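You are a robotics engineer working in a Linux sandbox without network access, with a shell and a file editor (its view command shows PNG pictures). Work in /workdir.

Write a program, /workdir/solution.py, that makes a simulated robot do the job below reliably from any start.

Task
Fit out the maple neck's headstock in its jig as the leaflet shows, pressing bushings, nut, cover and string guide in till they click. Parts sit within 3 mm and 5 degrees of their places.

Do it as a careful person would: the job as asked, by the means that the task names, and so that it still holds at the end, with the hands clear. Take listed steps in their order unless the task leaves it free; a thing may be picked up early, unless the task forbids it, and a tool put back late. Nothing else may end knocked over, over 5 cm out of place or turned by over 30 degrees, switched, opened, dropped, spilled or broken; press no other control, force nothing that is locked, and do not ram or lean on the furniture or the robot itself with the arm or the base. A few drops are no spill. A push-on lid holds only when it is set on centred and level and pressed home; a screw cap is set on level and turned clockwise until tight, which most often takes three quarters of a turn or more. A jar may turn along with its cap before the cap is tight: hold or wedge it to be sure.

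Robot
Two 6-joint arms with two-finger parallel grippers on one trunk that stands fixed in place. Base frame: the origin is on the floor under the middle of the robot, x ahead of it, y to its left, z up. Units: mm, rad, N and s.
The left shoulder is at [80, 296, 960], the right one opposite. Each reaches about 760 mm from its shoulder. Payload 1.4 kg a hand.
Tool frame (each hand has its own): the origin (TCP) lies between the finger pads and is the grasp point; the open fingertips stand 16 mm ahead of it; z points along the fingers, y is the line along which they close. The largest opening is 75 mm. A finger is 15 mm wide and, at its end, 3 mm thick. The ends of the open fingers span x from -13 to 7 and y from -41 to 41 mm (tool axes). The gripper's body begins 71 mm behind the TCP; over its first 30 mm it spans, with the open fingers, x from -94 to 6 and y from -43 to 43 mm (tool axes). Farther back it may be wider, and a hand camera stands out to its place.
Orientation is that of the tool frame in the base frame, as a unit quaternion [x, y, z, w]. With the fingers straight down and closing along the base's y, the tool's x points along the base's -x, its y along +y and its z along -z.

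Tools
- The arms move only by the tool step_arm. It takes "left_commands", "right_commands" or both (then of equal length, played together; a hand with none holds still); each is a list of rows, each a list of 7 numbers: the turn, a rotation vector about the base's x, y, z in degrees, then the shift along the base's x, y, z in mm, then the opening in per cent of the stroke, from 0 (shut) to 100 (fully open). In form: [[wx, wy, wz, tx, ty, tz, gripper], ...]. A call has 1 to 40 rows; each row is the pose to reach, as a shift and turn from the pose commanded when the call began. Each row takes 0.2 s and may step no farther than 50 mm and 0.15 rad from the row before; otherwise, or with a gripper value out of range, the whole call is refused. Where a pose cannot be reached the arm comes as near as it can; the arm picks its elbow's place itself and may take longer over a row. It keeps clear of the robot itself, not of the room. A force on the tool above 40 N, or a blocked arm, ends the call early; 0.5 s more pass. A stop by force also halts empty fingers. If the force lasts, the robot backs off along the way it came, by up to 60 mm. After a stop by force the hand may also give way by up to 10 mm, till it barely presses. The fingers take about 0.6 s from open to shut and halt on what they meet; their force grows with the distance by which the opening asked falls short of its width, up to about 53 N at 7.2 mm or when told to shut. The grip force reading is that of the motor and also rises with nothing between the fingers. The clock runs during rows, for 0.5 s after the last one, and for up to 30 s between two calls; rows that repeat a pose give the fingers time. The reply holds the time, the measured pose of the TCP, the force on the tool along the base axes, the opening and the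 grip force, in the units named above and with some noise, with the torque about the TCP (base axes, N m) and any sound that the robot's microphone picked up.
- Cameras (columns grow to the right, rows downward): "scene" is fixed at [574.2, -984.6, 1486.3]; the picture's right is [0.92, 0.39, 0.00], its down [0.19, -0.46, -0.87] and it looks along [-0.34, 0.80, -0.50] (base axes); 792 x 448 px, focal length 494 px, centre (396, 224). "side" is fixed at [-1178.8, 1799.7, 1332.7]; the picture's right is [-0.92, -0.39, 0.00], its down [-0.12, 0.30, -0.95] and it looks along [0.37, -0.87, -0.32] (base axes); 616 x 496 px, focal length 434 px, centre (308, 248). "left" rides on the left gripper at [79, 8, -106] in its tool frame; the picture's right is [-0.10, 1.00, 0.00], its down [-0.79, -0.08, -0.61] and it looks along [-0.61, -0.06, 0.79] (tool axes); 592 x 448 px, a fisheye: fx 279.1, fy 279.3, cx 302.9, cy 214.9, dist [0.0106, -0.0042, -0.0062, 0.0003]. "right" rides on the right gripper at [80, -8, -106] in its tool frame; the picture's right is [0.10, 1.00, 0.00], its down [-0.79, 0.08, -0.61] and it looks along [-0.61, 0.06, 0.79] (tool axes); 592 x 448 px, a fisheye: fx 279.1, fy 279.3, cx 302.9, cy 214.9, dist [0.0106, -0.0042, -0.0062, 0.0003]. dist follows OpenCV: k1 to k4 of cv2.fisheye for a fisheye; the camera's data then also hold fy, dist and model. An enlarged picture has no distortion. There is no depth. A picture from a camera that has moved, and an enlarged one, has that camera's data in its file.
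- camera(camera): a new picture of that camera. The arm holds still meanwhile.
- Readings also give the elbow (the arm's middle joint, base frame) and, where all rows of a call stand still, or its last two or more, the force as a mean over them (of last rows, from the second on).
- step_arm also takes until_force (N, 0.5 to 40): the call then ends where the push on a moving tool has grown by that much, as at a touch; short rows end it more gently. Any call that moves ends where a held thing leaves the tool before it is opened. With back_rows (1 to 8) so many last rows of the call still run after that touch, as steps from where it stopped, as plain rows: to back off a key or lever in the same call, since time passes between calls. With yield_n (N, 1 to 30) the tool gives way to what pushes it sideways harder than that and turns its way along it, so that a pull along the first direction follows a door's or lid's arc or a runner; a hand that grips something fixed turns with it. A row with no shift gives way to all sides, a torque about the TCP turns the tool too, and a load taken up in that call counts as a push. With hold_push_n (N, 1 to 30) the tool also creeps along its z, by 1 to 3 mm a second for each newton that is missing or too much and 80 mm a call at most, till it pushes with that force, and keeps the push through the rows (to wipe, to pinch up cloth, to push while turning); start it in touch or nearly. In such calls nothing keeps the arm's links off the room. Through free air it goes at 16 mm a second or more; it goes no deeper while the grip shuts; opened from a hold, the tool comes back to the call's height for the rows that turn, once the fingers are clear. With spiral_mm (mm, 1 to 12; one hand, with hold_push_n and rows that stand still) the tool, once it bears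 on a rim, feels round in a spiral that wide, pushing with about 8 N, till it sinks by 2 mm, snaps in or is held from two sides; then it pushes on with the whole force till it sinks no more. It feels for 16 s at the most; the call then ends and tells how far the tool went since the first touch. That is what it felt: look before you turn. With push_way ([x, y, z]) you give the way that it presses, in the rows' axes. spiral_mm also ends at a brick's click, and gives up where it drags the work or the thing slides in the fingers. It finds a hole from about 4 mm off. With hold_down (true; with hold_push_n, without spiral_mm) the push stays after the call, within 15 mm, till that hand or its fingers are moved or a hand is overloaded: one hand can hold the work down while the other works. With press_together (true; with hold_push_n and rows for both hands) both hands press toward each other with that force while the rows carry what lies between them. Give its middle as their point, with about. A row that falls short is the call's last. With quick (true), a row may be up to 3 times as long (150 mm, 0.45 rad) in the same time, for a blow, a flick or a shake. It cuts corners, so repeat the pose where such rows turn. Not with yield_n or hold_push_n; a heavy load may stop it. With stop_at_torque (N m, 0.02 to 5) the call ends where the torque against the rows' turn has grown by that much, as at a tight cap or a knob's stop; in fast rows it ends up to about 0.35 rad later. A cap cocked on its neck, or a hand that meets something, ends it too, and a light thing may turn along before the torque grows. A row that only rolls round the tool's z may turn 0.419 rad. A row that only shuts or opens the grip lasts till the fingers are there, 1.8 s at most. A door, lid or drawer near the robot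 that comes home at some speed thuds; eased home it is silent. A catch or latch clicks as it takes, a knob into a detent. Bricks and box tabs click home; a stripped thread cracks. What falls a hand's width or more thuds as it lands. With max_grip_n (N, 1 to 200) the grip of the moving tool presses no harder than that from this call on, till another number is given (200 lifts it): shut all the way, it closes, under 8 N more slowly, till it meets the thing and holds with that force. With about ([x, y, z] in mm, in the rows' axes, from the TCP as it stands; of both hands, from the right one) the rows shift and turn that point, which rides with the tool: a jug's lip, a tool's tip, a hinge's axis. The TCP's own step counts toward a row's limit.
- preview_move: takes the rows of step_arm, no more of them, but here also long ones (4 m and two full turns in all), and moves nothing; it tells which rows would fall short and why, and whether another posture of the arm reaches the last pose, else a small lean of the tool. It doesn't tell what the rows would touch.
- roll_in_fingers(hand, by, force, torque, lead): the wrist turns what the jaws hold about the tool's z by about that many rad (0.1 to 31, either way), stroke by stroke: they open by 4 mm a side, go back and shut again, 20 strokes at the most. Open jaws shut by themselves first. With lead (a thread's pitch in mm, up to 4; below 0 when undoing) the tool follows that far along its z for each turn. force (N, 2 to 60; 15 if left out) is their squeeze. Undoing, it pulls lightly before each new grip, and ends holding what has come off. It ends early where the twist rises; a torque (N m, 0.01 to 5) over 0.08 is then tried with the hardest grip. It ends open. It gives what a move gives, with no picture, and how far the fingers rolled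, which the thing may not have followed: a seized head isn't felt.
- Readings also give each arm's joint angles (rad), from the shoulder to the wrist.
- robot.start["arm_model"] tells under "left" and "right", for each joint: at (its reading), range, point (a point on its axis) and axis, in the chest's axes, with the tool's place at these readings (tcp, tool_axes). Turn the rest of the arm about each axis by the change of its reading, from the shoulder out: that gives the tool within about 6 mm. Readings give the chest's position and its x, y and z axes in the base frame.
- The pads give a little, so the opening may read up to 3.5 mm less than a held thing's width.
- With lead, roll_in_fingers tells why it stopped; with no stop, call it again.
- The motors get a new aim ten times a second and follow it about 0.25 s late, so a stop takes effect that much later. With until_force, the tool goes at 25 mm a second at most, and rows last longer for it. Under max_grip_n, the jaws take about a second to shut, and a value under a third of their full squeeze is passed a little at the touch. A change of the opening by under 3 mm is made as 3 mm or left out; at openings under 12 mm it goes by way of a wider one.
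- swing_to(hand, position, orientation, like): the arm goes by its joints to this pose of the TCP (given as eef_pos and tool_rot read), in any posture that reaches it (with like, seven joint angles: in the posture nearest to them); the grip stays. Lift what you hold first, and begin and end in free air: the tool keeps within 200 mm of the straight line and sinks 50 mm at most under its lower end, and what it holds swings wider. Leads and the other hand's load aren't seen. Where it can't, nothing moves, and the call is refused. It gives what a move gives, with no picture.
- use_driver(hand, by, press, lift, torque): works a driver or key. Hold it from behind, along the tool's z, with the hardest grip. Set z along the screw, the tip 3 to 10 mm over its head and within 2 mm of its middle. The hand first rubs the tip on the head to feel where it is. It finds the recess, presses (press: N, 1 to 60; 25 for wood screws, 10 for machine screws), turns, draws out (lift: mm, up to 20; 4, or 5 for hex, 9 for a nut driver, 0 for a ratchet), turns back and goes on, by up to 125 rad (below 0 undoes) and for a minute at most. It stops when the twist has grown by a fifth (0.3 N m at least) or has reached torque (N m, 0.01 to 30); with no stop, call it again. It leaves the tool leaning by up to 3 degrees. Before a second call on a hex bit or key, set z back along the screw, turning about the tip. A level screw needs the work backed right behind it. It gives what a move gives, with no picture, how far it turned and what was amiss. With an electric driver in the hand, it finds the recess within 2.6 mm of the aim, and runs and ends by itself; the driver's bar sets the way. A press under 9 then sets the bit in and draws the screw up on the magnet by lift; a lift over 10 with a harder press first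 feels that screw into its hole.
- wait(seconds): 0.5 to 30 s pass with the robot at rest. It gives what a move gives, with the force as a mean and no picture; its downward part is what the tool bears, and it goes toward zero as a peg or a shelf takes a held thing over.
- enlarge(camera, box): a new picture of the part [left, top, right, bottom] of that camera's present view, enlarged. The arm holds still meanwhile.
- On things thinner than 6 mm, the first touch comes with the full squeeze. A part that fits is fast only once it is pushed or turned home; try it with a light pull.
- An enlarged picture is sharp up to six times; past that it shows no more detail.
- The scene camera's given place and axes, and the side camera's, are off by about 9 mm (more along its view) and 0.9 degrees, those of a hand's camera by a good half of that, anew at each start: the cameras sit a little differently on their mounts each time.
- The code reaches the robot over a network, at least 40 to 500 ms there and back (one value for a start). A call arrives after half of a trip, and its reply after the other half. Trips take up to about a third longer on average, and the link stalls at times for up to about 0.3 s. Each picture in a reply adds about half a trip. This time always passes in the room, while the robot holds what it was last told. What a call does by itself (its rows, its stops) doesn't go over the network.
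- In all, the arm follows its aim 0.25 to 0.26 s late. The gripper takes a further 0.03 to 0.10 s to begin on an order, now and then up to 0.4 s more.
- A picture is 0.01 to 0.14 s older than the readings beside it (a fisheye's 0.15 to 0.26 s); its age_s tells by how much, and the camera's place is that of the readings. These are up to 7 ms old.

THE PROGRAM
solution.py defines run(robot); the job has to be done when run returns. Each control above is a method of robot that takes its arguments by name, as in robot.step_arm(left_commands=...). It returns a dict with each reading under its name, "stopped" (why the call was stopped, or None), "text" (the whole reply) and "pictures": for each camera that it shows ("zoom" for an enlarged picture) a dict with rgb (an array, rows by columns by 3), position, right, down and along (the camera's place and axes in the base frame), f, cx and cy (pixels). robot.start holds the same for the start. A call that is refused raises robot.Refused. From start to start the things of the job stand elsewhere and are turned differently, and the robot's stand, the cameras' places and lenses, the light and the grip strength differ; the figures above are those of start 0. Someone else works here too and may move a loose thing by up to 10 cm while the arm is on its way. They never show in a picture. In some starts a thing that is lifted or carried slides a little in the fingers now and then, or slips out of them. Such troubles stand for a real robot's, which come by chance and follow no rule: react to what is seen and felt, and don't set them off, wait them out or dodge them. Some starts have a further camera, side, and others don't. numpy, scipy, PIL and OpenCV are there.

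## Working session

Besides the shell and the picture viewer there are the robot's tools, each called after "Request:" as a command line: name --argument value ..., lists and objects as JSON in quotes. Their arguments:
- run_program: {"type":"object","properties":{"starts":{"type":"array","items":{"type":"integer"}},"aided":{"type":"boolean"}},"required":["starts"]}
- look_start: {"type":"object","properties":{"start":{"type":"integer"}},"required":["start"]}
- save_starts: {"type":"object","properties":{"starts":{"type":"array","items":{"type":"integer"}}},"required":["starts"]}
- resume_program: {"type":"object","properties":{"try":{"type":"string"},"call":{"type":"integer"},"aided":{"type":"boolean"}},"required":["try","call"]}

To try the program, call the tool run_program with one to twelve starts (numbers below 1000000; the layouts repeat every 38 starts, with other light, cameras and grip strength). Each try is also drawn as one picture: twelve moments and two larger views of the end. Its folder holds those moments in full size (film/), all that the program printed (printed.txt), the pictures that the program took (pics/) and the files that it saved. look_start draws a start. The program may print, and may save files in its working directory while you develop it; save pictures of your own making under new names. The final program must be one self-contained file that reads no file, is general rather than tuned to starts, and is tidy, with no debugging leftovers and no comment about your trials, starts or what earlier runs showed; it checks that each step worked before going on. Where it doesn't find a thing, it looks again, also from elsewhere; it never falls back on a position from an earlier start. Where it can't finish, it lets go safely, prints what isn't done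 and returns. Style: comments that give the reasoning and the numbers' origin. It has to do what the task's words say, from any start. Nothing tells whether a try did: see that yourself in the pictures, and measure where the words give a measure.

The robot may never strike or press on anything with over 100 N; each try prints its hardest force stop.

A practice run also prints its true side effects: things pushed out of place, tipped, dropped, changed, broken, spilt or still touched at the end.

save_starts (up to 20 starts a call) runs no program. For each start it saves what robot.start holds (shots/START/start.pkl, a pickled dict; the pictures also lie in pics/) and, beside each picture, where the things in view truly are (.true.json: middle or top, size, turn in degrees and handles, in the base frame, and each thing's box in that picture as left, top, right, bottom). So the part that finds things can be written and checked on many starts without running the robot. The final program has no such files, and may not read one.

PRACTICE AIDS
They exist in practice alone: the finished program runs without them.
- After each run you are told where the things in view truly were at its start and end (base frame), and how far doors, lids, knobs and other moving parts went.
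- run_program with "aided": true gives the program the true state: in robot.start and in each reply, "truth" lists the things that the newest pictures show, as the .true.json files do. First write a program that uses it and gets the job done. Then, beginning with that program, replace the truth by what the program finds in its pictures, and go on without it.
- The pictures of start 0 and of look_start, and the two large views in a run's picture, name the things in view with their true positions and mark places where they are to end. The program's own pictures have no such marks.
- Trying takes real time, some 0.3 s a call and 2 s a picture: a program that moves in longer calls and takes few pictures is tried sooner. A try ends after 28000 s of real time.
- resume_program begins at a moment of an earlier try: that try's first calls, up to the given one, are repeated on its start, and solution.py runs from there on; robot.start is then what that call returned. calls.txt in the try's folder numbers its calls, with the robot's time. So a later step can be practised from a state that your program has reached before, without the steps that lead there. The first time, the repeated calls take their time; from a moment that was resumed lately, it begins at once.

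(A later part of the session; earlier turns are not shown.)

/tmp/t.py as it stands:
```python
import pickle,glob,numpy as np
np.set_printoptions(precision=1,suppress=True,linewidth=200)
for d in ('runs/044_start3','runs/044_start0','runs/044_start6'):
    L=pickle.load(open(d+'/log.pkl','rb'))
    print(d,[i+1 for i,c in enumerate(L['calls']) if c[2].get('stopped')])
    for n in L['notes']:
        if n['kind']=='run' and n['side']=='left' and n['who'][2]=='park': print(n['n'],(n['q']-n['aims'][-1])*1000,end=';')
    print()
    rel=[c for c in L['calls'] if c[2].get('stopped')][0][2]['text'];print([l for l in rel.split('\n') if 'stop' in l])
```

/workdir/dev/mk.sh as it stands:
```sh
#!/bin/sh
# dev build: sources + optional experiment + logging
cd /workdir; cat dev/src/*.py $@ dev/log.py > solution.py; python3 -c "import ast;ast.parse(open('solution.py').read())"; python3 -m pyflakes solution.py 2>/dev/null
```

```bash
cd /workdir && cat dev/src/f_job.py; cat dev/t.py
```

```text
# --------------------------------------------------------------------------- finding things

class Eyes:
    """Calibrates the arms and keeps the picture of the bench up to date."""

    # Views (tilt, yaw, distance) that differ enough to tell an arm's errors apart.
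    ROUND = ((25, -40, 90), (0, 50, 80), (30, 0, 70), (15, 80, 80), (10, -80, 80))
    # An arm reads mostly up to 6 degrees off. Its first searches allow for three times that, and for these heights.
    HEIGHTS = np.arange(-32, 33, 8)

    def __init__(self, robot):
        self.calibration, self.bench = Calibration(), Bench()
        self.arms = self.right, self.left = [Arm(robot, side, self.calibration) for side in ('right', 'left')]
        self.right.partner, self.left.partner = self.left, self.right
        self.busy = []  # the arms that are out over the bench

    @staticmethod
    def rest_pose(arm):
        return hand_at((300, np.sign(arm.pivots[0, 1]) * 400, 950))

    def park(self, keep=None):
        for arm in self.busy:
            if arm is not keep:
                arm.travel(self.rest_pose(arm), CRUISE + 18)
        self.busy = [keep] if keep else []

    def go(self, arm, goal, hang=18.0):
        """Take the hand to a pose, over everything on the bench; `hang` mm hang below its TCP."""
        self.park(arm)
        arm.travel(goal, CRUISE + hang)

    def find(self, arm, shape, guess, point, reach, swing):
        """Make a landmark of the shape, whose `point` is within about `reach` mm of where `guess` puts it."""
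        for aside in ((0, 0), (0, 90), (-60, -90), (80, 0), (60, 180), (60, -180)):
            T = shift(*aside) @ guess
            self.go(arm, vantage(arm, carry(T, point), 200, 10))
            view = self.bench.mask(hide_fingers(arm.look(), 8))
            poses = np.array(turned(T, carry(T, point), np.arange(-swing, swing + 1, 1.5)))
            T, _ = max((search(shape, view, raised(poses, height), reach, 2.0) for height in self.HEIGHTS[::2]),
                       key=lambda found: found[1])
            place = carry(T, point)
            try:
                self.go(arm, vantage(arm, place, 150))
            except Failure:
                continue
            view = self.bench.mask(hide_fingers(arm.look(around(place, 120)), 8))
            fit = locate(shape, view, T, place, 50, 12, self.HEIGHTS)
            print('find', s6(fit.T), fit.support, fit.count)  # DEV
            if fit.support > 0.68 and fit.count > 100:
                landmark = Landmark(self.calibration, shape, fit.T)
                landmark.sighted(view, fit)
                return landmark
        raise Failure('a thing that the job needs is not to be found')

    def sight(self, arm, landmark, point, tilt, yaw, back, shape=None, doubt=15):
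        """Improve the calibration by one more view of a landmark, which may seem about `doubt` mm off."""
        place, shape = carry(landmark.T, point), shape or landmark.shape
        self.go(arm, vantage(arm, place, back, tilt, yaw))
        view = self.bench.mask(hide_fingers(arm.look(around(place, 65 + doubt)), 8))
        fit = locate(shape, view, landmark.T, place, doubt, 3)
        if fit.support < 0.8:
            heights = self.HEIGHTS[np.abs(self.HEIGHTS) < 0.75 * doubt]
            wider = locate(shape, view, landmark.T, place, 1.5 * doubt, 0.4 * doubt, heights)
            fit = max(fit, wider, key=lambda other: other.support)
        print('sight', arm.side, point, tilt, yaw, carry(fit.T, point) - place, '%.2f %d' % (fit.support, fit.count))  # DEV
        return fit.support > 0.68 and fit.count > 60 and landmark.sighted(view, fit) < 10

    def study_neck(self, arm, places):
        """Sight the neck from all round, at these places along it. False if it has gone from its place."""
        missed = 0
        for view, y in zip(itertools.cycle(self.ROUND), places):
            seen = self.sight(arm, self.bench.neck, (0, y, HEADSTOCK if y < NUT_END else FRETBOARD), *view)
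            missed = 0 if seen else missed + 1
            if missed == 2:
                return False
        return True

    def find_neck(self, guess, swing):
        for _ in range(3):
            self.bench.neck = self.find(self.right, NECK, guess, (0, 20, HEADSTOCK), 220, swing)
            if self.study_neck(self.right, (20, 20, 80, 100, 20, 260)):
                return
            guess, swing = self.bench.neck.T, 30
        raise Failure('the neck is not made out')

    def calibrate(self):
        bench, right, left = self.bench, self.right, self.left
        for arm in self.arms:
            arm.swing(arm.angles(self.rest_pose(arm)))
        # The headstock lies in front of the right arm, the jig some 200 mm behind it.
        self.find_neck(shift(350, -250, BENCH), 21)
        bench.jig = self.find(right, JIG, shift(*carry(bench.neck.T, (200, 0, 0))), (0, 0, PLATE), 180, 12)
        for view in ((35, -35, 80), (30, 40, 80), (30, 0, 50), (10, 0, 70)):
            self.sight(right, bench.jig, (0, 0, PLATE), *view)
        self.sight_fingers(right, (-130, 0, 0))
        for _ in range(3):
            if (any(self.sight(left, bench.neck, (0, y, FRETBOARD), 5, 0, 150, doubt=45) for y in (500, 460))
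                    and self.study_neck(left, (500, 480, 430, 400, 480, 260))):
                break
            self.find_neck(bench.neck.T, 30)
        else:
            raise Failure("the left camera does not make out the neck")
        self.sight_fingers(left, (-160, 400, 0))
        for view in ((15, 0, 90), (30, -30, 80)):
            self.sight(left, bench.jig, (0, 538, 42), *view, shape=CRADLE)
        bench.rack = Landmark(self.calibration, RACK, bench.jig.T @ RACK_BY_JIG)
        if not any([self.sight(left, bench.rack, (0, y, RACK_TOP), 5, 0, 110, doubt=6) for y in (210, -55)]):
            bench.rack = self.find(left, RACK, bench.rack.T, (0, 80, RACK_TOP), 120, 6)

    def sight_fingers(self, arm, place):
        """Sight the fingertips against the bench, near a place given in the jig's frame."""
        for step in range(5):
            self.go(arm, hand_at(raised(self.bench.jig.T @ shift(*place), 130)[:3, 3] + (-25 * step, 30 * step, 0), 5))
            fit = arm.sight_fingers()
            print('fingers', s6(fit.T), fit.support)  # DEV
            if fit.support > 0.6:
                return
        raise Failure(f'the {arm.side} camera does not make out its fingers')

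    def examine(self, arm, part, T, reach):
        """Look for the part within `reach` mm of pose T. If it is there, it gets its new pose."""
        kind, place = part.kind, carry(T, part.kind.middle)
        return self.read(self.bench.mask(arm.look(around(place, kind.radius + reach)), part), part, T, reach)

    def read(self, view, part, T, reach):
        kind = part.kind
        floor = min(self.bench.ground(carry(T, kind.middle)), part.shape.bottom(T) + kind.entry + 1)
        leans = ASLANT if kind is NUTS and lean_of(T) < 10 else []
        poses = turned(T, T[:3, 3], kind.yaws(T, 10)) + [T @ lean for lean in leans]
        fit = recognise(kind, view, poses, reach, floor + 0.7)
        print('   see', part.kind.name, s6(fit.T), '%.2f %d' % (fit.support, fit.count))  # DEV
        if fit.support > 0.6 and fit.count > 40:
            part.T = fit.T @ spin(z=-yaw_of(inv(T) @ fit.T) * kind.round)  # a round part's roll doesn't show
            part.aslant = bool(leans) and lean_of(fit.T) > 30
            if part.aslant:  # fingers that close 1 mm behind the slot's middle set it upright, so it counts as standing
                behind = carry(fit.T, (0, 0, 0)) + 1.8 * unit(fit.T[:3, 2] * (1, 1, 0))
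                part.T = shift(*behind[:2], T[2, 3]) @ spin(z=yaw_of(fit.T))
            return True
        return False

    def visit(self, arm, part, T, reach):
        """Like `examine`, from a good vantage."""
        self.go(arm, vantage(arm, carry(T, part.kind.middle), 70))
        return self.examine(arm, part, T, reach)

    def nearer_arm(self, place):
        return min(self.arms, key=lambda arm: norm(place - arm.pivots[0]))

    def glance(self, arm, kind, points=None):
        """A view in which to search for a kind. Between two frets, the fretboard looks like the cover."""
        view = self.bench.mask(arm.look(points))
        if kind is COVERS:
            view.cover(NECK, self.bench.neck.T)
        return view

    def lost(self, kind):
        return [part for part in self.bench.all_of(kind) if part.T is None]

    def inspect(self, arm, part, place):
        """Look at a doubtful find from several sides. A part shows at one pose in two views; a pattern doesn't."""
        kind, fits, pairs = part.kind, {}, []
        for yaw in (-45, 45, 0, -90):
            self.go(arm, vantage(arm, place, 80, 5, yaw))
            view = self.glance(arm, kind, around(place, kind.radius + 14))
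            fits[view] = guesses(self.bench, kind, view, place, 14, kind.rests)[:3]
            for one, other in (both for both in itertools.permutations(fits, 2) if view in both):
                for fit in fits[one]:
                    again = recognise(kind, other, [fit.T], 3, kind.shape.bottom(fit.T) + 0.7)
                    if norm(carry(again.T, kind.middle) - carry(fit.T, kind.middle)) < 2.5:
                        pairs.append((fit, again))
            for fit, again in sorted(pairs, key=lambda pair: -pair[0].merit - pair[1].merit)[:1]:
                print('   inspect', kind.name, s6(fit.T), s6(again.T), 'lean %.0f' % lean_of(fit.T), '%.2f %.2f' % (fit.support, again.support))  # DEV
                if min(fit.support, again.support) > 0.55 and fit.support + again.support > 1.3:
                    part.T = fit.T
                    return
            # From some sides, polished metal hides by mirroring the bench. So one good view earns more looks.
            if len(fits) > 1 and all(fit.support < 0.65 for some in fits.values() for fit in some):
                return

    def scan(self, arm, centre, kind, duds, tiles):
        """From high up, zoom in on the `tiles` and on each spot near `centre` that has the kind's colour.

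        `duds` are the places that have been tried in vain.
        """
        bench, hints = self.bench, []
        self.go(arm, vantage(arm, centre, 220))
        places = spots(self.glance(arm, kind), centre + (0, 0, 12), 240, kind.tone, kind.size)[:10]
        print('scan', arm.side, centre, len(places))  # DEV
        for count, place in enumerate([*tiles, *places]):
            known = any(norm(part.T[:2, 3] - place[:2]) < 22 for part in bench.parts if part.T is not None)
            if len(self.lost(kind)) <= sum(hint.support > 0.85 for hint in hints):
                break
            if count >= len(tiles) and (known or sum(norm(dud - place) < 15 for dud in duds) > 1):
                continue
            view = self.glance(arm, kind, around(place, kind.radius + 20))
            fits = guesses(bench, kind, view, place, 20, kind.rests[:1])
            if fits and fits[0].support > 0.75 and fits[0].T[2, 3] < BENCH + 2 and kind in (HEADS, BUSHINGS):
                self.lost(kind)[0].T = fits[0].T  # standing on the bare bench, these can't be mistaken
                print('   see', kind.name, s6(fits[0].T), '%.2f %d' % (fits[0].support, fits[0].count))  # DEV
                continue
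            fits += guesses(bench, kind, view, place, 20, kind.rests[1:])
            hints += sorted((fit for fit in fits if fit.support > 0.5), key=lambda fit: -fit.merit)[:1]
            print('   hint', place, [(carry(f.T, kind.middle).round().tolist(), round(lean_of(f.T)), round(float(f.support), 2)) for f in sorted(fits, key=lambda f: -f.merit)[:2]])  # DEV
            duds.append(place)
        tried = []
        for hint in sorted(hints, key=lambda hint: -hint.support):
            place = carry(hint.T, kind.middle)
            if self.lost(kind) and len(tried) < 4 and all(norm(place - other) > 10 for other in tried):
                tried.append(place)
                with contextlib.suppress(Failure):  # it may be out of reach
                    self.inspect(arm, self.lost(kind)[0], place)

    def hunt(self, kind, near, closely=False):
        """Search the bench for the lost parts of a kind, beginning near a place and in the strip before the jig.

        Gold hardly stands out on maple, so the first 55 mm round that place can be searched closely, tile by tile.
        """
        strips = [carry(self.bench.jig.T, [(x, y, 0) for y in (-60, 140, 340, 540)]) for x in (-100, -210, 10)]
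        tiles = np.vstack([near, ring(*near, 35, 6)])[:7 * closely]
        tiles[:, 2] = self.bench.ground(tiles) + 6
        duds = []
        for centre in [near, *(centre for strip in strips for centre in strip[np.argsort(norm(strip - near))])]:
            if self.lost(kind):
                self.scan(self.nearer_arm(centre), np.r_[centre[:2], BENCH], kind, duds, tiles)
                tiles = []

    def seek(self, kind):
        """Look for the parts of a kind that have just got lost."""
        parts = [part for part in self.lost(kind) if part.last is not None]
        for part in parts:
            for T in part.homes[::-1]:
                if part.T is None and norm((part.last - T[:3, 3])[:2]) < 60:
                    self.visit(self.nearer_arm(part.last), part, T, 8)
        for part in parts:
            if part.T is None:
                self.hunt(kind, part.last, closely=True)
            part.last = None

    def survey(self):
        """Find all the parts: those of the rack at their places there, the machine heads on the bench."""
        bench, left = self.bench, self.left
        places = [(NUTS, -78, RACK_TOP), (GUIDES, -42, 4), (COVERS, 0, 8)] + [(BUSHINGS, y, RACK_TOP) for _, y in PINS]
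        for first in range(0, len(places), 3):
            self.go(left, vantage(left, carry(bench.rack.T, (0, places[first + 1][1], RACK_TOP)), 90))
            for kind, y, z in places[first:first + 3]:
                self.examine(left, self.lost(kind)[0], bench.rack.T @ shift(0, y, z), 18)
        self.hunt(HEADS, carry(bench.jig.T, (-100, 40, 0)))
        for kind, y, _ in places[:4]:
            self.hunt(kind, carry(bench.rack.T, (0, y, 0)))
        for part in bench.parts:
            part.homes = [] if part.T is None else [part.T]
exec(open('/workdir/dev/q.py').read())
job=load_ck('/workdir/runs/064_start34/ck_1.pkl');arm=job.right;bench=job.bench;d='/workdir/runs/063_start34'
def cview(n):
    v=pic(d,n);q=arm.inverse(v.T@inv(arm.mount));st=(q,np.r_[1,0,0,0,0,0.]);v.T=arm.camera(st);v.tool=arm.tool(st);v.width=16;return v
for p in bench.all_of(HEADS): p.T=None
part=bench.all_of(HEADS)[0];place=np.array([330,-255,748.]);ims=[]
print(show6(bench.neck.T))
V=[cview(n) for n in (114,116)]
for v in V:
    bench.mask(v);fs=guesses(bench,HEADS,v,place,14,HEADS.rests)
    for f in fs[:3]: print(show6(f.T),'lean %.0f'%lean_of(f.T),'%.2f %d'%(f.support,f.count));ims.append(overlay(v,[(HEAD,f.T)]))
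sheet(ims,3,scale=.7)
```

```bash
cd /workdir && cat dev/src/g_hands.py
```

```text
# --------------------------------------------------------------------------- handling

class Hands(Eyes):
    """Picks parts up, puts them down and fits them."""

    def pick(self, part, move):
        """Take a part. False if it lies otherwise than was thought, so that the grip must be chosen anew."""
        kind, thought, arm = part.kind, part.T, move.arm
        arm.opening = move.width + move.spare
        rise = carry(thought, part.shape.points)[:, 2].max() - carry(thought @ move.grasp, hand_points(0))[:, 2].min()
        above = overlook(arm, thought @ move.grasp, thought[:3, 3], rise + 25)
        self.go(arm, above)
        if not self.examine(arm, part, thought, 10):
            if not self.visit(arm, part, thought, 10):
                part.lose(thought[:3, 3])
                raise Failure(f'the {kind.name} is no longer where it was')
            self.go(arm, above)
        moved = gap(thought, part.T)
        part.doubts = part.doubts + 1 if norm(moved[:3]) > 5 or norm(moved[3:]) > 0.1 else 0
        if part.doubts > 1:  # when views keep disagreeing, it lies on another side and must be made out anew
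            part.lose(part.T[:3, 3])
        if part.doubts:
            return False
        goal, point = part.T @ move.grasp, np.array([0, 0, 11])  # between the pads' ends
        arm.move(raised(goal, rise + 3), 12)
        arm.part = part
        part.lose(part.T[:3, 3])  # till it is let go of in good order
        self.bench.shunned.append(goal)  # till it has proved good
        arm.land(goal, point, (1.4, 1.9 if kind is HEADS else 1.2))
        landed = arm.tool()
        arm.grip(0)
        # The hand goes on settling while the fingers close; the part follows only the last quarter of that way.
        miss = carry((inv(landed) + 3 * inv(arm.tool())) / 4 @ goal, point) - point
        print('   grip', miss, arm.width)  # DEV
        if not -2.2 < arm.width - move.width < 1.0:  # the pads give by about 1.2 mm
            raise Failure(f'the {kind.name} is not well in the fingers')
        self.bench.shunned.pop()
        arm.held = shift(miss[0], 0, miss[2]) @ inv(move.grasp)  # closing has centred it between the fingers
        arm.pinched = arm.width
        arm.move(raised(arm.tool(), 14), 4)
        return True

    @staticmethod
    def check_hold(arm):
        if abs(arm.width - arm.pinched) > 2:
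            raise Failure(f'the {arm.part.kind.name} has slipped')

    def carry_to(self, arm, goal):
        tools = np.array([arm.tool(), goal @ inv(arm.held)])
        self.go(arm, tools[1], max(18, *tools[:, 2, 3] - arm.part.shape.bottom(tools @ arm.held)))
        self.check_hold(arm)

    def regard(self, arm):
        """See how the part sits in the fingers. Gives the view, and whether that has shown it."""
        kind = arm.part.kind
        view = self.bench.mask(arm.look(around(carry(arm.tool() @ arm.held, (0, 0, 0)), 48)))
        T, pinched = view.tool @ arm.held, shift(z=kind.height)
        roll = 0.001 if kind.round else 0.05

        def fit_from(likely, spread, up=0.0, turn=0.0):
            place = (likely @ pinched)[:3, 3]
            start = shift(*place - up * DOWN) @ pose(turn=turn * view.tool[:3, 1]) @ shift(*-place) @ likely
            fit = Fit(kind.shape, [view], start, spread, 1.5 if up or turn else 2.5, frame=start @ pinched)
            fit = Fit(kind.shape, [view], fit.T, spread, 1.0, frame=fit.T @ pinched)
            # An outline that is 0.1 mm off would put the part 1 mm nearer or farther. So, along
            # the line of sight, it is put where it is likeliest without the picture.
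            found = (fit.T @ pinched)[:3, 3]
            ray = found - view.T[:3, 3]
            weighed = ray / np.square(spread[:3])
            fit.T = shift(*ray * (weighed @ (place - found)) / (weighed @ ray)) @ fit.T
            return fit

        # The grip is known to 0.7 mm and 3 degrees. Rims and chamfers lie a millimetre apart, so a poor
        # fit is tried again from other starts: higher, lower, and turned about the line between the pads.
        spread = (0.7, 0.7, 0.7, 0.06, 0.06, roll)
        kept = fit_from(T, spread)
        if kept.support < 0.93:
            others = [fit_from(T, spread, *start) for start in itertools.product((-1.5, 0, 1.5), (-0.12, 0, 0.12))]
            kept = max([kept] + others,
                       key=lambda other: other.support + 0.04 * (other is kept) - 0.3 * norm(gap(T, other.T)[3:]))
        print('   held', s6(inv(T @ pinched) @ kept.T @ pinched), '%.2f %d' % (kept.support, kept.count))  # DEV
        # The part may have slid down since, but a slide has to fit clearly better.
        slid = [fit_from(raised(T, -drop), (0.6, 0.6, 3, 0.12, 0.12, 2 * roll)) for drop in (0, 3, 6, 9)]
        fit = max([kept] + slid, key=lambda other: other.support + 0.1 * (other is kept))
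        print('   SLID', s6(inv(T @ pinched) @ fit.T @ pinched), '%.2f %d' % (fit.support, fit.count)) if fit is not kept else None  # DEV
        if fit.support > 0.5:
            arm.held = inv(view.tool) @ fit.T
        return view, fit.support > 0.4

    @staticmethod
    def let_go(arm, T=None):
        """Open the fingers round a part, which is then at T (None: to be looked for), and back off upward."""
        part = arm.part
        part.last = carry(arm.tool(), (0, 0, 11))
        arm.ease()
        arm.grip(max(arm.width + 11, part.kind.opening))
        arm.held, arm.part, part.T = None, None, T
        arm.move(arm.risen(part.kind.top - part.kind.tips + 25), 8)

    def set_down(self, arm, goal):
        self.carry_to(arm, raised(goal, 15))
        _, shown = self.regard(arm)
        arm.push(raised(goal, 3) @ inv(arm.held), (0, 0, 0), arm.held[:3, 3])
        arm.push(goal @ inv(arm.held), 2 * DOWN, arm.held[:3, 3], 3)
        stands = shown and lean_of(goal) < 1 and arm.part.kind is not GUIDES
        self.let_go(arm, shift(*(arm.tool() @ arm.held - goal)[:2, 3]) @ goal if stands else None)

    def put_away(self, arm):
        """After a mishap: free the hand, laying what it still holds on the bench."""
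        if arm.held is None or arm.width < 1:
            return self.let_go(arm)
        arm.pinched = arm.width
        arm.move(arm.risen(25), 5)
        T, spots = arm.tool() @ arm.held, self.bench.free_spots()
        T = np.eye(4) if lean_of(T) < 25 else shift(*-T[:2, 3], -arm.part.shape.bottom(T)) @ T
        goals = np.array([shift(*spot) @ spin(z=yaw) @ T for spot in spots for yaw in YAWS])
        cost = awkwardness(self.bench, arm, arm.part, raised(goals, 3) @ inv(arm.held), BENCH)
        self.set_down(arm, goals[(cost + norm(goals[:, :3, 3] - arm.tool()[:3, 3]) / 500).argmin()])

    @staticmethod
    def refit(base, view):
        """The pose of the jig or the neck as a view shows it; its known pose if too little of it shows."""
        spread = (2, 2, 0.5, 0.003, 0.003, 0.005)
        fit = Fit(base.shape, [view], base.T, spread, 3.0)
        if fit.support < 0.85:  # from 3 mm off, it may have settled on neighbouring edges
            wider = Fit(base.shape, [view], search(base.shape, view, [base.T], 8)[0], spread, 1.5)
            print('   wider', s6(inv(base.T) @ wider.T), '%.2f %d' % (wider.support, wider.count), s6(inv(base.T) @ fit.T), '%.2f %d' % (fit.support, fit.count))  # DEV
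            fit = wider if wider.merit > fit.merit + 20 else fit
        print('   line' if view.arm.part is None else '   base', s6(inv(base.T) @ fit.T), '%.2f %d' % (fit.support, fit.count))  # DEV
        return fit.T if fit.support > 0.5 else base.T

    def aim(self, arm, kind, base, seat):
        """From one picture: the held part's place in the fingers, its seat, and where it must enter."""
        view, shown = self.regard(arm)
        if not shown:
            raise Failure(f'the {kind.name} has turned in the fingers')
        view.cover(kind.shape, view.tool @ arm.held)
        seen = self.refit(base, view)
        goal = seen @ seat
        if kind is not BUSHINGS:
            return goal, goal
        head = min(self.bench.all_of(HEADS), key=lambda head: norm((head.T - goal)[:3, 3]))
        view.uncover()
        self.bench.mask(view, head).cover(kind.shape, view.tool @ arm.held)
        post = seen @ inv(base.T) @ head.T
        fit = Fit(POST, [view], post, (0.7, 0.7, 0.1, 0.002, 0.002, 0.001), 1.5, seen[2, 3] + HEADSTOCK + 0.5)
        print('   post', s6(inv(post) @ fit.T)[:3], '%.2f %d' % (fit.support, fit.count))  # DEV
        tip = carry(fit.T if fit.support > 0.6 and fit.count > 30 else post, (0, 0, HEADS.top))
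        return goal, shift(*(tip - goal[:3, 3])[:2]) @ goal

    @staticmethod
    def height_over(arm, goal):
        return (inv(goal) @ arm.tool() @ arm.held)[2, 3]

    @staticmethod
    def enter(arm, kind, goal, foot):
        """Bring a peg into its hole as one does by feel: tipped, so that `foot`, a point of its edge, is lowest.

        That point dips into the hole from some mm off and is slid against the hole's wall, which
        lines the peg up. Then the peg is set upright and sinks. A bushing goes onto its post the
        same way, with the edge of its bore. The forces (N) are just enough to move the parts,
        which slide easily, past the joints' friction.
        """
        point, way = carry(arm.held, foot), goal[:3, :3] @ kind.ways(foot)[1]

        def tool(inside, depth, tip):
            return goal @ kind.tipped(foot, inside, depth, tip) @ inv(arm.held)
        def tell(name):  # DEV
            T = inv(goal) @ arm.tool() @ arm.held  # DEV
            print('   %-6s' % name, carry(T, foot) - foot - (0, 0, kind.over), s6(T)[3:])  # DEV

        arm.land(tool(kind.inside, -2, kind.tip), point, (kind.inside / 2, 1.5))
        tell('land')  # DEV
        gap_left = (carry(arm.tool(), point) - carry(tool(0, 1, 0), point))[2]
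        arm.push(raised(arm.tool(), -gap_left), 1.2 * DOWN, point, 3)
        tell('touch')  # DEV
        arm.push(tool(0, 2, kind.tip), 2 * DOWN + 1.6 * way, point)
        tell('slide')  # DEV
        arm.push(tool(0, 3, 0), 3 * DOWN + 1.1 * way, point, 5)
        tell('right')  # DEV
        arm.push(tool(0, 5, 0), 4 * DOWN, point, 3)
        tell('sink')  # DEV

    def thread(self, arm, goal):
        """Bring a bushing down its post and into the hole, pushing the post to the hole's middle if need be."""
        point, entry = arm.held[:3, 3], BUSHINGS.entry
        arm.push(raised(goal, entry - 2) @ inv(arm.held), 2.5 * DOWN, point, 5)
        for way in ring(0, 0, 0, 1, 5)[[0, 2, 4, 1, 3]]:
            print('   thread', s6(inv(goal) @ arm.tool() @ arm.held))  # DEV
            if self.height_over(arm, goal) < entry - 2.5:
                break
            arm.push(raised(goal, entry - 3) @ inv(arm.held), 3 * DOWN + 2 * way, point, 3)
        arm.push(goal @ inv(arm.held), 5 * DOWN, point, 3)
        print('   thread', s6(inv(goal) @ arm.tool() @ arm.held))  # DEV
        return self.height_over(arm, goal) < entry - 2

    def insert(self, arm, part, base, seat):
        """Put the held part into its seat, which is given in the base's frame, and let go of it."""
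        kind, bias = part.kind, 0.0
        # The aim is least sure along the line of sight, so later landings are nearer to the camera or farther off.
        for count, beyond in enumerate((0, 0, 1.8, -1.8, 0, 3, -3)):
            self.carry_to(arm, raised(base.T @ seat, kind.over + 13))
            goal, start = self.aim(arm, kind, base, seat)
            if arm.room(raised(goal, kind.over) @ inv(arm.held)) < -0.05:
                raise Failure(f'the {kind.name} sits too far askew in the fingers')
            costs = entry_costs(self.bench, arm, part, goal, inv(arm.held)[None])[:, 0]
            feet = [kind.feet[k] for k in np.argsort(costs) if costs[k] <= costs.min() + 1]
            foot = feet[count % len(feet)]
            sight = unit((goal - arm.camera())[:3, 3] * (1, 1, 0))
            self.enter(arm, kind, start @ shift(bias) if kind is NUTS else shift(*beyond * sight) @ start, foot)
            self.check_hold(arm)
            off = (inv(goal) @ arm.tool() @ arm.held)[:3, 3]
            if kind.over - off[2] < kind.sunk:
                # It rests on the rim, which tells its height in the fingers. The arm gives by 1 mm under this push.
                arm.held = arm.held @ shift(z=0.7 * np.clip(kind.over - off[2] - 1, -2, 2))
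            elif kind is NUTS and abs(off[0]) > 1.3:  # its slot is open at both ends
                bias = np.clip(bias - off[0] / 2, -4, 4)
            elif norm(off[:2]) < 5 and (kind is not BUSHINGS or self.thread(arm, goal)):  # or it is beside its post
                return self.let_go(arm, arm.tool() @ arm.held)
            arm.move(raised(arm.tool(), kind.over + 6 - self.height_over(arm, goal)), 4)
        raise Failure(f'the {kind.name} does not go in')

    @staticmethod
    def stands_in(part, seat):
        off = gap(seat, part.T)
        upright = lean_of(part.T) < 10 and not part.aslant
        return upright and norm(off[:2]) < 2.3 and (part.kind.round or abs(off[5]) < 0.2)

    def check_standing(self, arm, part, base, seat):
        """See that a part stands upright in its hole, about 2 mm proud, as it must before it is pressed."""
        votes = []  # One view can be fooled: by a glint, or by a part that stands higher up and nearer.
        for yaw in (-35, 35, 0):
            self.go(arm, vantage(arm, seat[:3, 3], 70, 5, yaw))
            view = self.lined_up(arm, base, (inv(base.T) @ seat)[:3, 3], part.kind.scene)
            votes.append(self.is_seated([view], part, raised(seat, 1.5))
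                         or self.read(view, part, raised(seat, 2), 8) and self.stands_in(part, seat))
            if sum(votes) == 2:
                return
        raise Failure(f'the {part.kind.name} does not stand in its hole')

    def press(self, arm, part, base, seat):
        """With the fingertips, press a part that stands in its hole, harder and harder till it clicks."""
        kind, (end, back, front) = part.kind, FINGER[0][:3]
        top = raised(seat, kind.top + 2)  # it stands out by about 2 mm
        tools = raised(top, -kind.tips) @ kind.grasps
        # The wrist is the softest joint, so the fingers stand as upright as the reach allows.
        cost = awkwardness(self.bench, arm, part, tools, top[2, 3]) + kind.barred + (TILTS[:, None] / 25) ** 2
        cost += 0.3 * norm(gap(arm.tool(), tools)[..., 3:])
        tool = tools[np.unravel_index(cost.argmin(), cost.shape)]
        point = np.array([(back + front) / 2 - np.clip(tool[2, 0] / 0.15, -1, 1) * 4.5, 0, end])  # their lower end
        arm.opening = kind.opening
        self.go(arm, raised(tool, 26))
        view = self.lined_up(arm, base, (inv(base.T) @ seat)[:3, 3], kind.scene)
        goal = inv(view.error) @ shift(*top[:3, 3] - carry(tool, point)) @ tool
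        arm.grip(kind.opening if kind.press else 0)
        arm.land(raised(goal, 4), point, (1.0, 1.8))
        arm.grip(kind.press)
        arm.push(raised(arm.tool(), goal[2, 3] - arm.tool()[2, 3]), 2 * DOWN, point, 3)
        touch = arm.tool()
        way = DOWN + 0.1 * unit((top[:3, 3] - arm.pivots[0]) * (1, 1, 0))  # slanting outward eases the joints
        # Push fits take up to 30 N. Far out, the joints trail so much from 20 N on that the robot
        # takes the arm for blocked. Its stop comes a moment late, so the push rises at full speed.
        for force in (9, 14, 19, 25, 30):
            off = carry(arm.tool(), point) - carry(goal, point)
            if arm.clicked or norm(off[:2]) > 7 or -off[2] > 6 + force / 4:  # farther, the tips have slid off
                break
            with contextlib.suppress(Stopped):
                arm.push(raised(arm.tool(), -1.5), force * way, point, 1)
            print('   press', force, carry(arm.tool(), point) - carry(goal, point), arm.clicked, 'tilt %.0f' % lean_of(tool @ spin(y=180)))  # DEV
        arm.push(touch, DOWN, point, 3)
        arm.move(raised(goal, 28), 8)
        arm.grip(kind.opening)

    def lined_up(self, arm, base, point, size):
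        """A view of a point of the base, its pose corrected by how the base itself shows in it."""
        view = self.bench.mask(arm.look(around(carry(base.T, point), size)))
        view.error = base.T @ inv(self.refit(base, view))
        view.T, view.tool = view.error @ view.T, view.error @ view.tool
        return view

    def views_of(self, base, point):
        """Two views from different sides, which together tell heights."""
        views = []
        for yaw in (-35, 35):
            self.go(self.right, vantage(self.right, carry(base.T, point), 80, 10, yaw))
            views.append(self.lined_up(self.right, base, point, 80))
        return views

    def is_seated(self, views, part, seat, within=2.0):
        """Whether the views show the part `within` so many mm and 4 degrees of its seat. If so, it gets that pose."""
        kind = part.kind
        for view in views:
            view.uncover()
            self.bench.mask(view, part)
        spread = (0.7, 0.7, 0.3 * len(views) ** 2, 0.015, 0.015, 0.001 if kind.round else 0.03)
        fit = Fit(kind.shape, views, seat, spread, 1.5, seat[2, 3] + kind.entry + 0.7)
        off = six_of(inv(seat) @ fit.T)
        print('   seated', kind.name, s6(inv(seat) @ fit.T), '%.2f %d' % (fit.support, fit.count))  # DEV
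        # A nut that has slid along its slot still has its long edges, over half of all, in their places.
        least = 0.55 if kind in (HEADS, GUIDES) else 0.7  # mirroring hides many edges of these two
        # In a single view, a part that stands too high may seem to be shifted instead.
        if fit.support > least and norm(off[:2]) < 1 + len(views) and abs(off[2]) < within and norm(off[3:]) < 0.07:
            part.T = seat @ shift(*off[:2])
            return True
        return False

    def make_fast(self, arm, part, base, seat):
        """Press a part that stands in its seat home, if it is of that kind, and check that it is there."""
        kind, point = part.kind, (inv(base.T) @ seat)[:3, 3]
        for _ in range(4):
            if kind.press is not None and not arm.clicked:
                self.check_standing(arm, part, base, seat)
                with contextlib.suppress(Stopped):
                    self.press(arm, part, base, seat)
        part.T = seat
        seen = self.is_seated([self.lined_up(arm, base, point, kind.scene)], part, seat)
        if not (seen if kind.press is None else arm.clicked):
            if not self.is_seated(self.views_of(base, point), part, seat, 2.0 if kind.press is None else 0.6):
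                raise Failure(f'the {kind.name} is not home')

    def plan(self, kind, seat):
        """The part of the kind that is handiest for a seat, and its next move."""
        bench = self.bench
        for again in (False, True):
            loose = bench.loose(kind)
            there = [part for part in loose if norm((part.T - seat)[:2, 3]) < 25]  # one in the way comes first
            costs = seat_costs(bench, self.right, there[0] if there else Thing(kind.shape, kind=kind), seat)
            moves = {part: next_move(bench, self.arms, part, seat, costs) for part in there or loose}
            if any(move.cost < np.inf for move in moves.values()):
                return min(moves.items(), key=lambda item: item[1].cost)
            if again:
                raise Hopeless(f'no {kind.name} is to be found where the hands can take it')
            for part in moves:  # they may lie otherwise than was thought
                part.lose(part.T[:3, 3])
            self.seek(kind)
            self.hunt(kind, seat[:3, 3])

    def secure(self, part, base, seat):
        """Bring a part home that is in the right hand, or that stands in its seat already."""
        arm, goal = self.right, base.T @ seat
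        arm.clicked = False
        part.homes.append(raised(goal, 0 if part.kind.press is None else 2))
        try:
            if arm.part:
                self.insert(arm, part, base, seat)
            self.make_fast(arm, part, base, goal)
        except Failure:
            if not arm.clicked:
                part.lose(goal[:3, 3])
                raise
            if arm.part:  # what has clicked is fast: pulling at it would lift the neck
                self.let_go(arm)
            part.T = goal
        part.seat = seat

    def carry_out(self, part, move, base):
        """Make a move. True if that has fitted the part."""
        print('move', part.kind.name, s6(part.T), 'cost %.2f' % move.cost, move.arm.side, s6(move.goal), move.last, 'tilt %.0f lean %.0f' % (lean_of(move.grasp @ spin(y=180)), lean_of(part.T)))  # DEV
        if not self.pick(part, move):
            return False
        if move.last:
            self.secure(part, base, inv(base.T) @ move.goal)
        else:
            self.set_down(move.arm, move.goal)
        return move.last

    def install(self, kind, base, seat):
        """Fit one part of the kind, whatever befalls it on the way."""
        mishap = f'the {kind.name} does not lie still'
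        self.bench.whim, self.bench.shunned = 0, []
        for attempt in range(12):
            try:
                for arm in self.arms:
                    if arm.part:
                        self.put_away(arm)
                self.seek(kind)
                for part in self.bench.loose(kind):
                    # One that only needs pressing is left in its hole, unless pressing keeps failing.
                    if kind.press is not None and attempt % 3 < 2 and self.stands_in(part, base.T @ seat):
                        return self.secure(part, base, seat)
                if self.carry_out(*self.plan(kind, base.T @ seat), base):
                    return
            except Hopeless:
                raise
            except Failure as failure:
                mishap, self.bench.whim = str(failure), min(2, self.bench.whim + 0.5)
                print('MISHAP', mishap)  # DEV
        raise Failure(mishap)
```

```bash
cd /workdir && cat dev/src/i_run.py; cat dev/xdrop.py; cat dev/q.py; cat dev/log.py
```

```text
# --------------------------------------------------------------------------- the job

# The seats, in the jig's frame and in the neck's. The buttons point outward. The far row comes first.
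HEAD_SEATS = [shift(x, y, POCKET) @ spin(z=0 if x > 0 else 180) for x, y in HOLES[::-1]]
NECK_SEATS = {BUSHINGS: [shift(x, y, HEADSTOCK - BUSHINGS.entry) for x, y in HOLES[::-1]],
              NUTS: [shift(*NUT_SLOT, FRETBOARD - NUTS.entry)],
              COVERS: [shift(*COVER_SLOT, HEADSTOCK - COVERS.entry)],
              GUIDES: [shift(*GUIDE_HOLE, HEADSTOCK - GUIDES.entry)]}


class Job(Hands):
    """The leaflet's steps."""

    def fill(self, kind, base, seats, middle):
        """Fit a part in each seat, and check them all together."""
        parts = self.bench.all_of(kind)
        for _ in range(4):
            for seat in seats:
                if not any(part.seat is not None and norm((part.seat - seat)[:3, 3]) < 1 for part in parts):
                    self.install(kind, base, seat)
            views = self.views_of(base, middle)
            astray = [part for part in parts if not self.is_seated(views, part, base.T @ part.seat)]
            if kind.press is not None:  # these have clicked, or were seen to be home
                return
            # Handling a part that is well seated can only do harm, so a doubt is first checked from close by.
            astray = [part for part in astray
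                      if not self.is_seated(self.views_of(base, part.seat[:3, 3]), part, base.T @ part.seat)]
            if not astray:
                return
            for part in astray:
                part.lose(part.T[:3, 3])
        raise Failure(f'not every {kind.name} stays in its place')

    def fit_heads(self):
        self.fill(HEADS, self.bench.jig, HEAD_SEATS, (0, 0, PLATE))

    def lower_neck(self):
        for _ in range(4):
            carrier = NeckCarry(self)
            try:
                return carrier.run()
            except Failure:
                print('MISHAP', __import__('sys').exc_info()[1])  # DEV
                carrier.retreat()
            self.find_neck(carrier.start, 30)
            self.fit_heads()
        raise Failure('the neck does not go onto the jig')

    def fit_on_neck(self, kind):
        seats = NECK_SEATS[kind]
        self.fill(kind, self.bench.neck, seats, np.mean(seats, 0)[:3, 3])

    def finish(self):
        """Lay down whatever is still in a hand, and take the hands away."""
        for arm in self.busy:
            with contextlib.suppress(Failure):
                if arm.part:
                    self.put_away(arm)
            with contextlib.suppress(Failure):
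                if arm.held is not None:  # the neck, or a part that could not be carried off: straight down with it
                    place = arm.tool()[:3, 3]
                    hang = place[2] - (arm.tool() @ arm.held)[2, 3]
                    arm.load = 0
                    arm.move(raised(arm.tool(), min(0, self.bench.ground(place) + max(hang, 18) - place[2])), 4)
                    arm.grip(min(arm.width + 16, 75))
                    arm.held = None
        for arm in self.busy:
            try:
                arm.travel(self.rest_pose(arm), CRUISE + 30)
            except Failure:
                with contextlib.suppress(Failure):
                    arm.swing(arm.angles(self.rest_pose(arm)))
        self.busy = []

    def steps(self):
        return [('finding the things', lambda: (self.calibrate(), self.survey())),
                ('the machine heads', self.fit_heads),
                ('the neck', self.lower_neck),
                ('the bushings', lambda: self.fit_on_neck(BUSHINGS)),
                ('the nut', lambda: self.fit_on_neck(NUTS)),
                ('the truss rod cover', lambda: self.fit_on_neck(COVERS)),
                ('the string guide', lambda: self.fit_on_neck(GUIDES))]


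def run(robot):
    job = Job(robot)
    steps, setbacks = job.steps(), 0
    while steps and setbacks < 5:  # a step that is begun again leaves alone what it has done
        try:
            steps[0][1]()
            checkpoint(job, str(8 - len(steps)))  # DEV
            steps.pop(0)
        except Exception as failure:  # whatever has gone wrong, the hands must be freed
            print(f'Trouble with {steps[0][0]}: {failure}.')
            __import__('traceback').print_exc(file=_out)  # DEV
            setbacks += 1
            job.finish()
    job.finish()
    print('Not done: ' + ', '.join(name for name, _ in steps) if steps else 'The headstock is fitted out.')

# experiment: the fingers open in mid-air once for each kind, at a random point of the way
_carry_to=Hands.carry_to
_DROP={'rng':None,'left':None}
def _carry_to2(self,arm,goal):
    if _DROP['rng'] is None:
        _DROP['rng']=np.random.default_rng(int(abs(arm.robot.start['left_eef_pos'][0]*1000+arm.robot.start['right_eef_pos'][1]*77)))
        _DROP['left']={HEADS:_DROP['rng'].integers(0,6),BUSHINGS:_DROP['rng'].integers(0,9),NUTS:0,COVERS:0,GUIDES:0}
    kind,rng=arm.part.kind,_DROP['rng']
    _DROP['left'][kind]-=1
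    if _DROP['left'][kind]==-1:
        here=arm.tool();end=goal@inv(arm.held);f=rng.uniform(0,1.1)
        way=between(raised(here,CRUISE+18-here[2,3]),raised(end,CRUISE+18-end[2,3]),count=20)
        T=way[min(int(f*20),19)] if f<1 else end
        if arm.room(T)>0.04:
            self.go(arm,T)
            print('DROP',kind.name,arm.tool()[:3,3])
            arm.grip(arm.width+10);arm.grip(0)
            raise Stopped('a move was stopped: the held thing left the tool')
    return _carry_to(self,arm,goal)
Hands.carry_to=_carry_to2
exec(open('/workdir/dev/lib.py').read())
def calls(r,lo,hi):
    for n in range(lo,hi+1):
        name,kw,rep=r.log['calls'][n-1]
        side='left' if any('left' in str(k)+str(v if isinstance(v,str) else '') for k,v in kw.items()) else 'right'
        if name in('camera','enlarge'): print(n,name,side);continue
        rows=kw.get(side+'_commands',[])
        print(n,name,side,len(rows),'g%.0f'%rows[-1][6] if rows else '',np.array(rep.get(side+'_eef_pos',0)),'w',rep.get(side+'_width'),'q',np.array(rep.get(side+'_joint angles',0)),rep.get('heard') or '',(rep.get('stopped') or '')[:60])
def truth(r,n,name):
    t=r.log['calls'][n-1][2].get('truth') or []
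    return [x for x in t if name in x['name']]
def pic(d,n):
    """A View of call n of a run of the final build, at the camera pose that the robot gave."""
    ns=[int(l.split()[0]) for l in open(d+'/calls.txt') if l.split()[-1] in('enlarge','camera')]
    fs=[f for f in sorted(glob.glob(d+'/pics/*.png'),key=lambda f:int(os.path.basename(f).split('_')[0])) if not os.path.basename(f).startswith('000_')]
    f=dict(zip(ns,fs))[n];c=json.load(open(f[:-4]+'.json'));c['rgb']=np.array(Image.open(f).convert('RGB'))
    return View(c,camT(c))

# ======================= development only
import pickle as _pk, time as _time
import builtins as _bi,sys as _sys
_out=open('dev.txt','w')
def print(*a,**k):
    _bi.print(*a,file=_out,flush=True)
    if str(a[0]).startswith(('Trouble','Not done','The head','calls')): _bi.print(*a)
_LOG={'calls':[],'views':[],'notes':[]}
class _Rec:
    def __init__(s,r): s._r=r;s.start=r.start;s.Refused=r.Refused;s.n=0
    def __getattr__(s,name):
        def f(**kw):
            s.n+=1;_LOG['n']=s.n
            if s.n>globals().get('_LIMIT',2200): raise SystemExit('dev call limit')
            try: r=getattr(s._r,name)(**kw)
            except Exception as e:
                _LOG['calls'].append((name,kw,{'error':str(e)}));raise
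            _LOG['calls'].append((name,kw,{k:(v if k!='pictures' else {c:{a:b for a,b in p.items() if a!='rgb'} for c,p in v.items()}) for k,v in r.items()}))
            if name=='step_arm' and _LOG.get('talk',1):
                t=[l for l in r['text'].split('\n') if not l.startswith(('time_s','left_','right_','chest ','left joints','right joints','left joint','right joint','stops so far'))]
                if t: print('   #%d'%s.n,' | '.join(t)[:400])
            return r
        return f
_look=Arm.look
def _look2(self,*a,**k):
    v=_look(self,*a,**k);v.n=_LOG['n']
    _LOG['views'].append(dict(n=v.n,side=self.side,T=v.T,tool=v.tool,width=v.width,state=v.state,lens={a:b for a,b in v.lens.items() if a!='rgb'}))
    return v
Arm.look=_look2
_Fit=Fit.__init__
def _Fit2(self,shape,views,T,*a,**k):
    _Fit(self,shape,views,T,*a,**k)
    name=[n for n,s in globals().items() if s is shape]
    _LOG['notes'].append(dict(kind='fit',shape=name[0] if name else '?',views=[getattr(v,'n',0) for v in views],T0=T,T=self.T,support=self.support,count=self.count,a=a,k=k))
Fit.__init__=_Fit2
_run_arms=run_arms
def run_arms(plans,**k):
    before={a:(a.q.copy(),a.q_aim.copy()) for a in plans}
    try: return _run_arms(plans,**k)
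    finally:
        import sys
        for a in plans: _LOG['notes'].append(dict(kind='run',n=_LOG['n'],side=a.side,who=[sys._getframe(i).f_code.co_name for i in (1,2,3)],q0=before[a][0],aim0=before[a][1],aims=np.array(plans[a]),q=a.q.copy(),tool=a.tool(),J=a.forward(a.q)[1],k=k))
np.set_printoptions(precision=2,suppress=True,linewidth=200)
def s6(T): s=six_of(T);return np.r_[s[:3],np.degrees(s[3:])]
class _P(_pk.Pickler):
    def persistent_id(s,o):
        if isinstance(o,_Rec): return 'robot'
        if isinstance(o,(type,Shape)) or type(o).__name__ in ('function','Kind'):
            for n,g in globals().items():
                if g is o: return n
def checkpoint(obj,name):
    with open('ck_%s.pkl'%name,'wb') as f: _P(f).dump(obj)
    print('== checkpoint',name,'call',_LOG['n'])
def restore(robot,path):
    class U(_pk.Unpickler):
        def persistent_load(s,n): return robot if n=='robot' else globals()[n]
    return U(open(path,'rb')).load()
_run=run
def run(robot):
    t0=_time.time();rec=_Rec(robot)
    try: _run(rec)
    finally:
        _LOG['start']={k:(v if k!='pictures' else {c:{a:b for a,b in p.items() if a!='rgb'} for c,p in v.items()}) for k,v in robot.start.items()}
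        _pk.dump(_LOG,open('log.pkl','wb'));print('calls',rec.n,'pics',len(_LOG['views']),'real %.0f s cpu %.0f s'%(_time.time()-t0,_time.process_time()))
```

```bash
cd /workdir && sh dev/mk.sh
```

```text
(no output)
```

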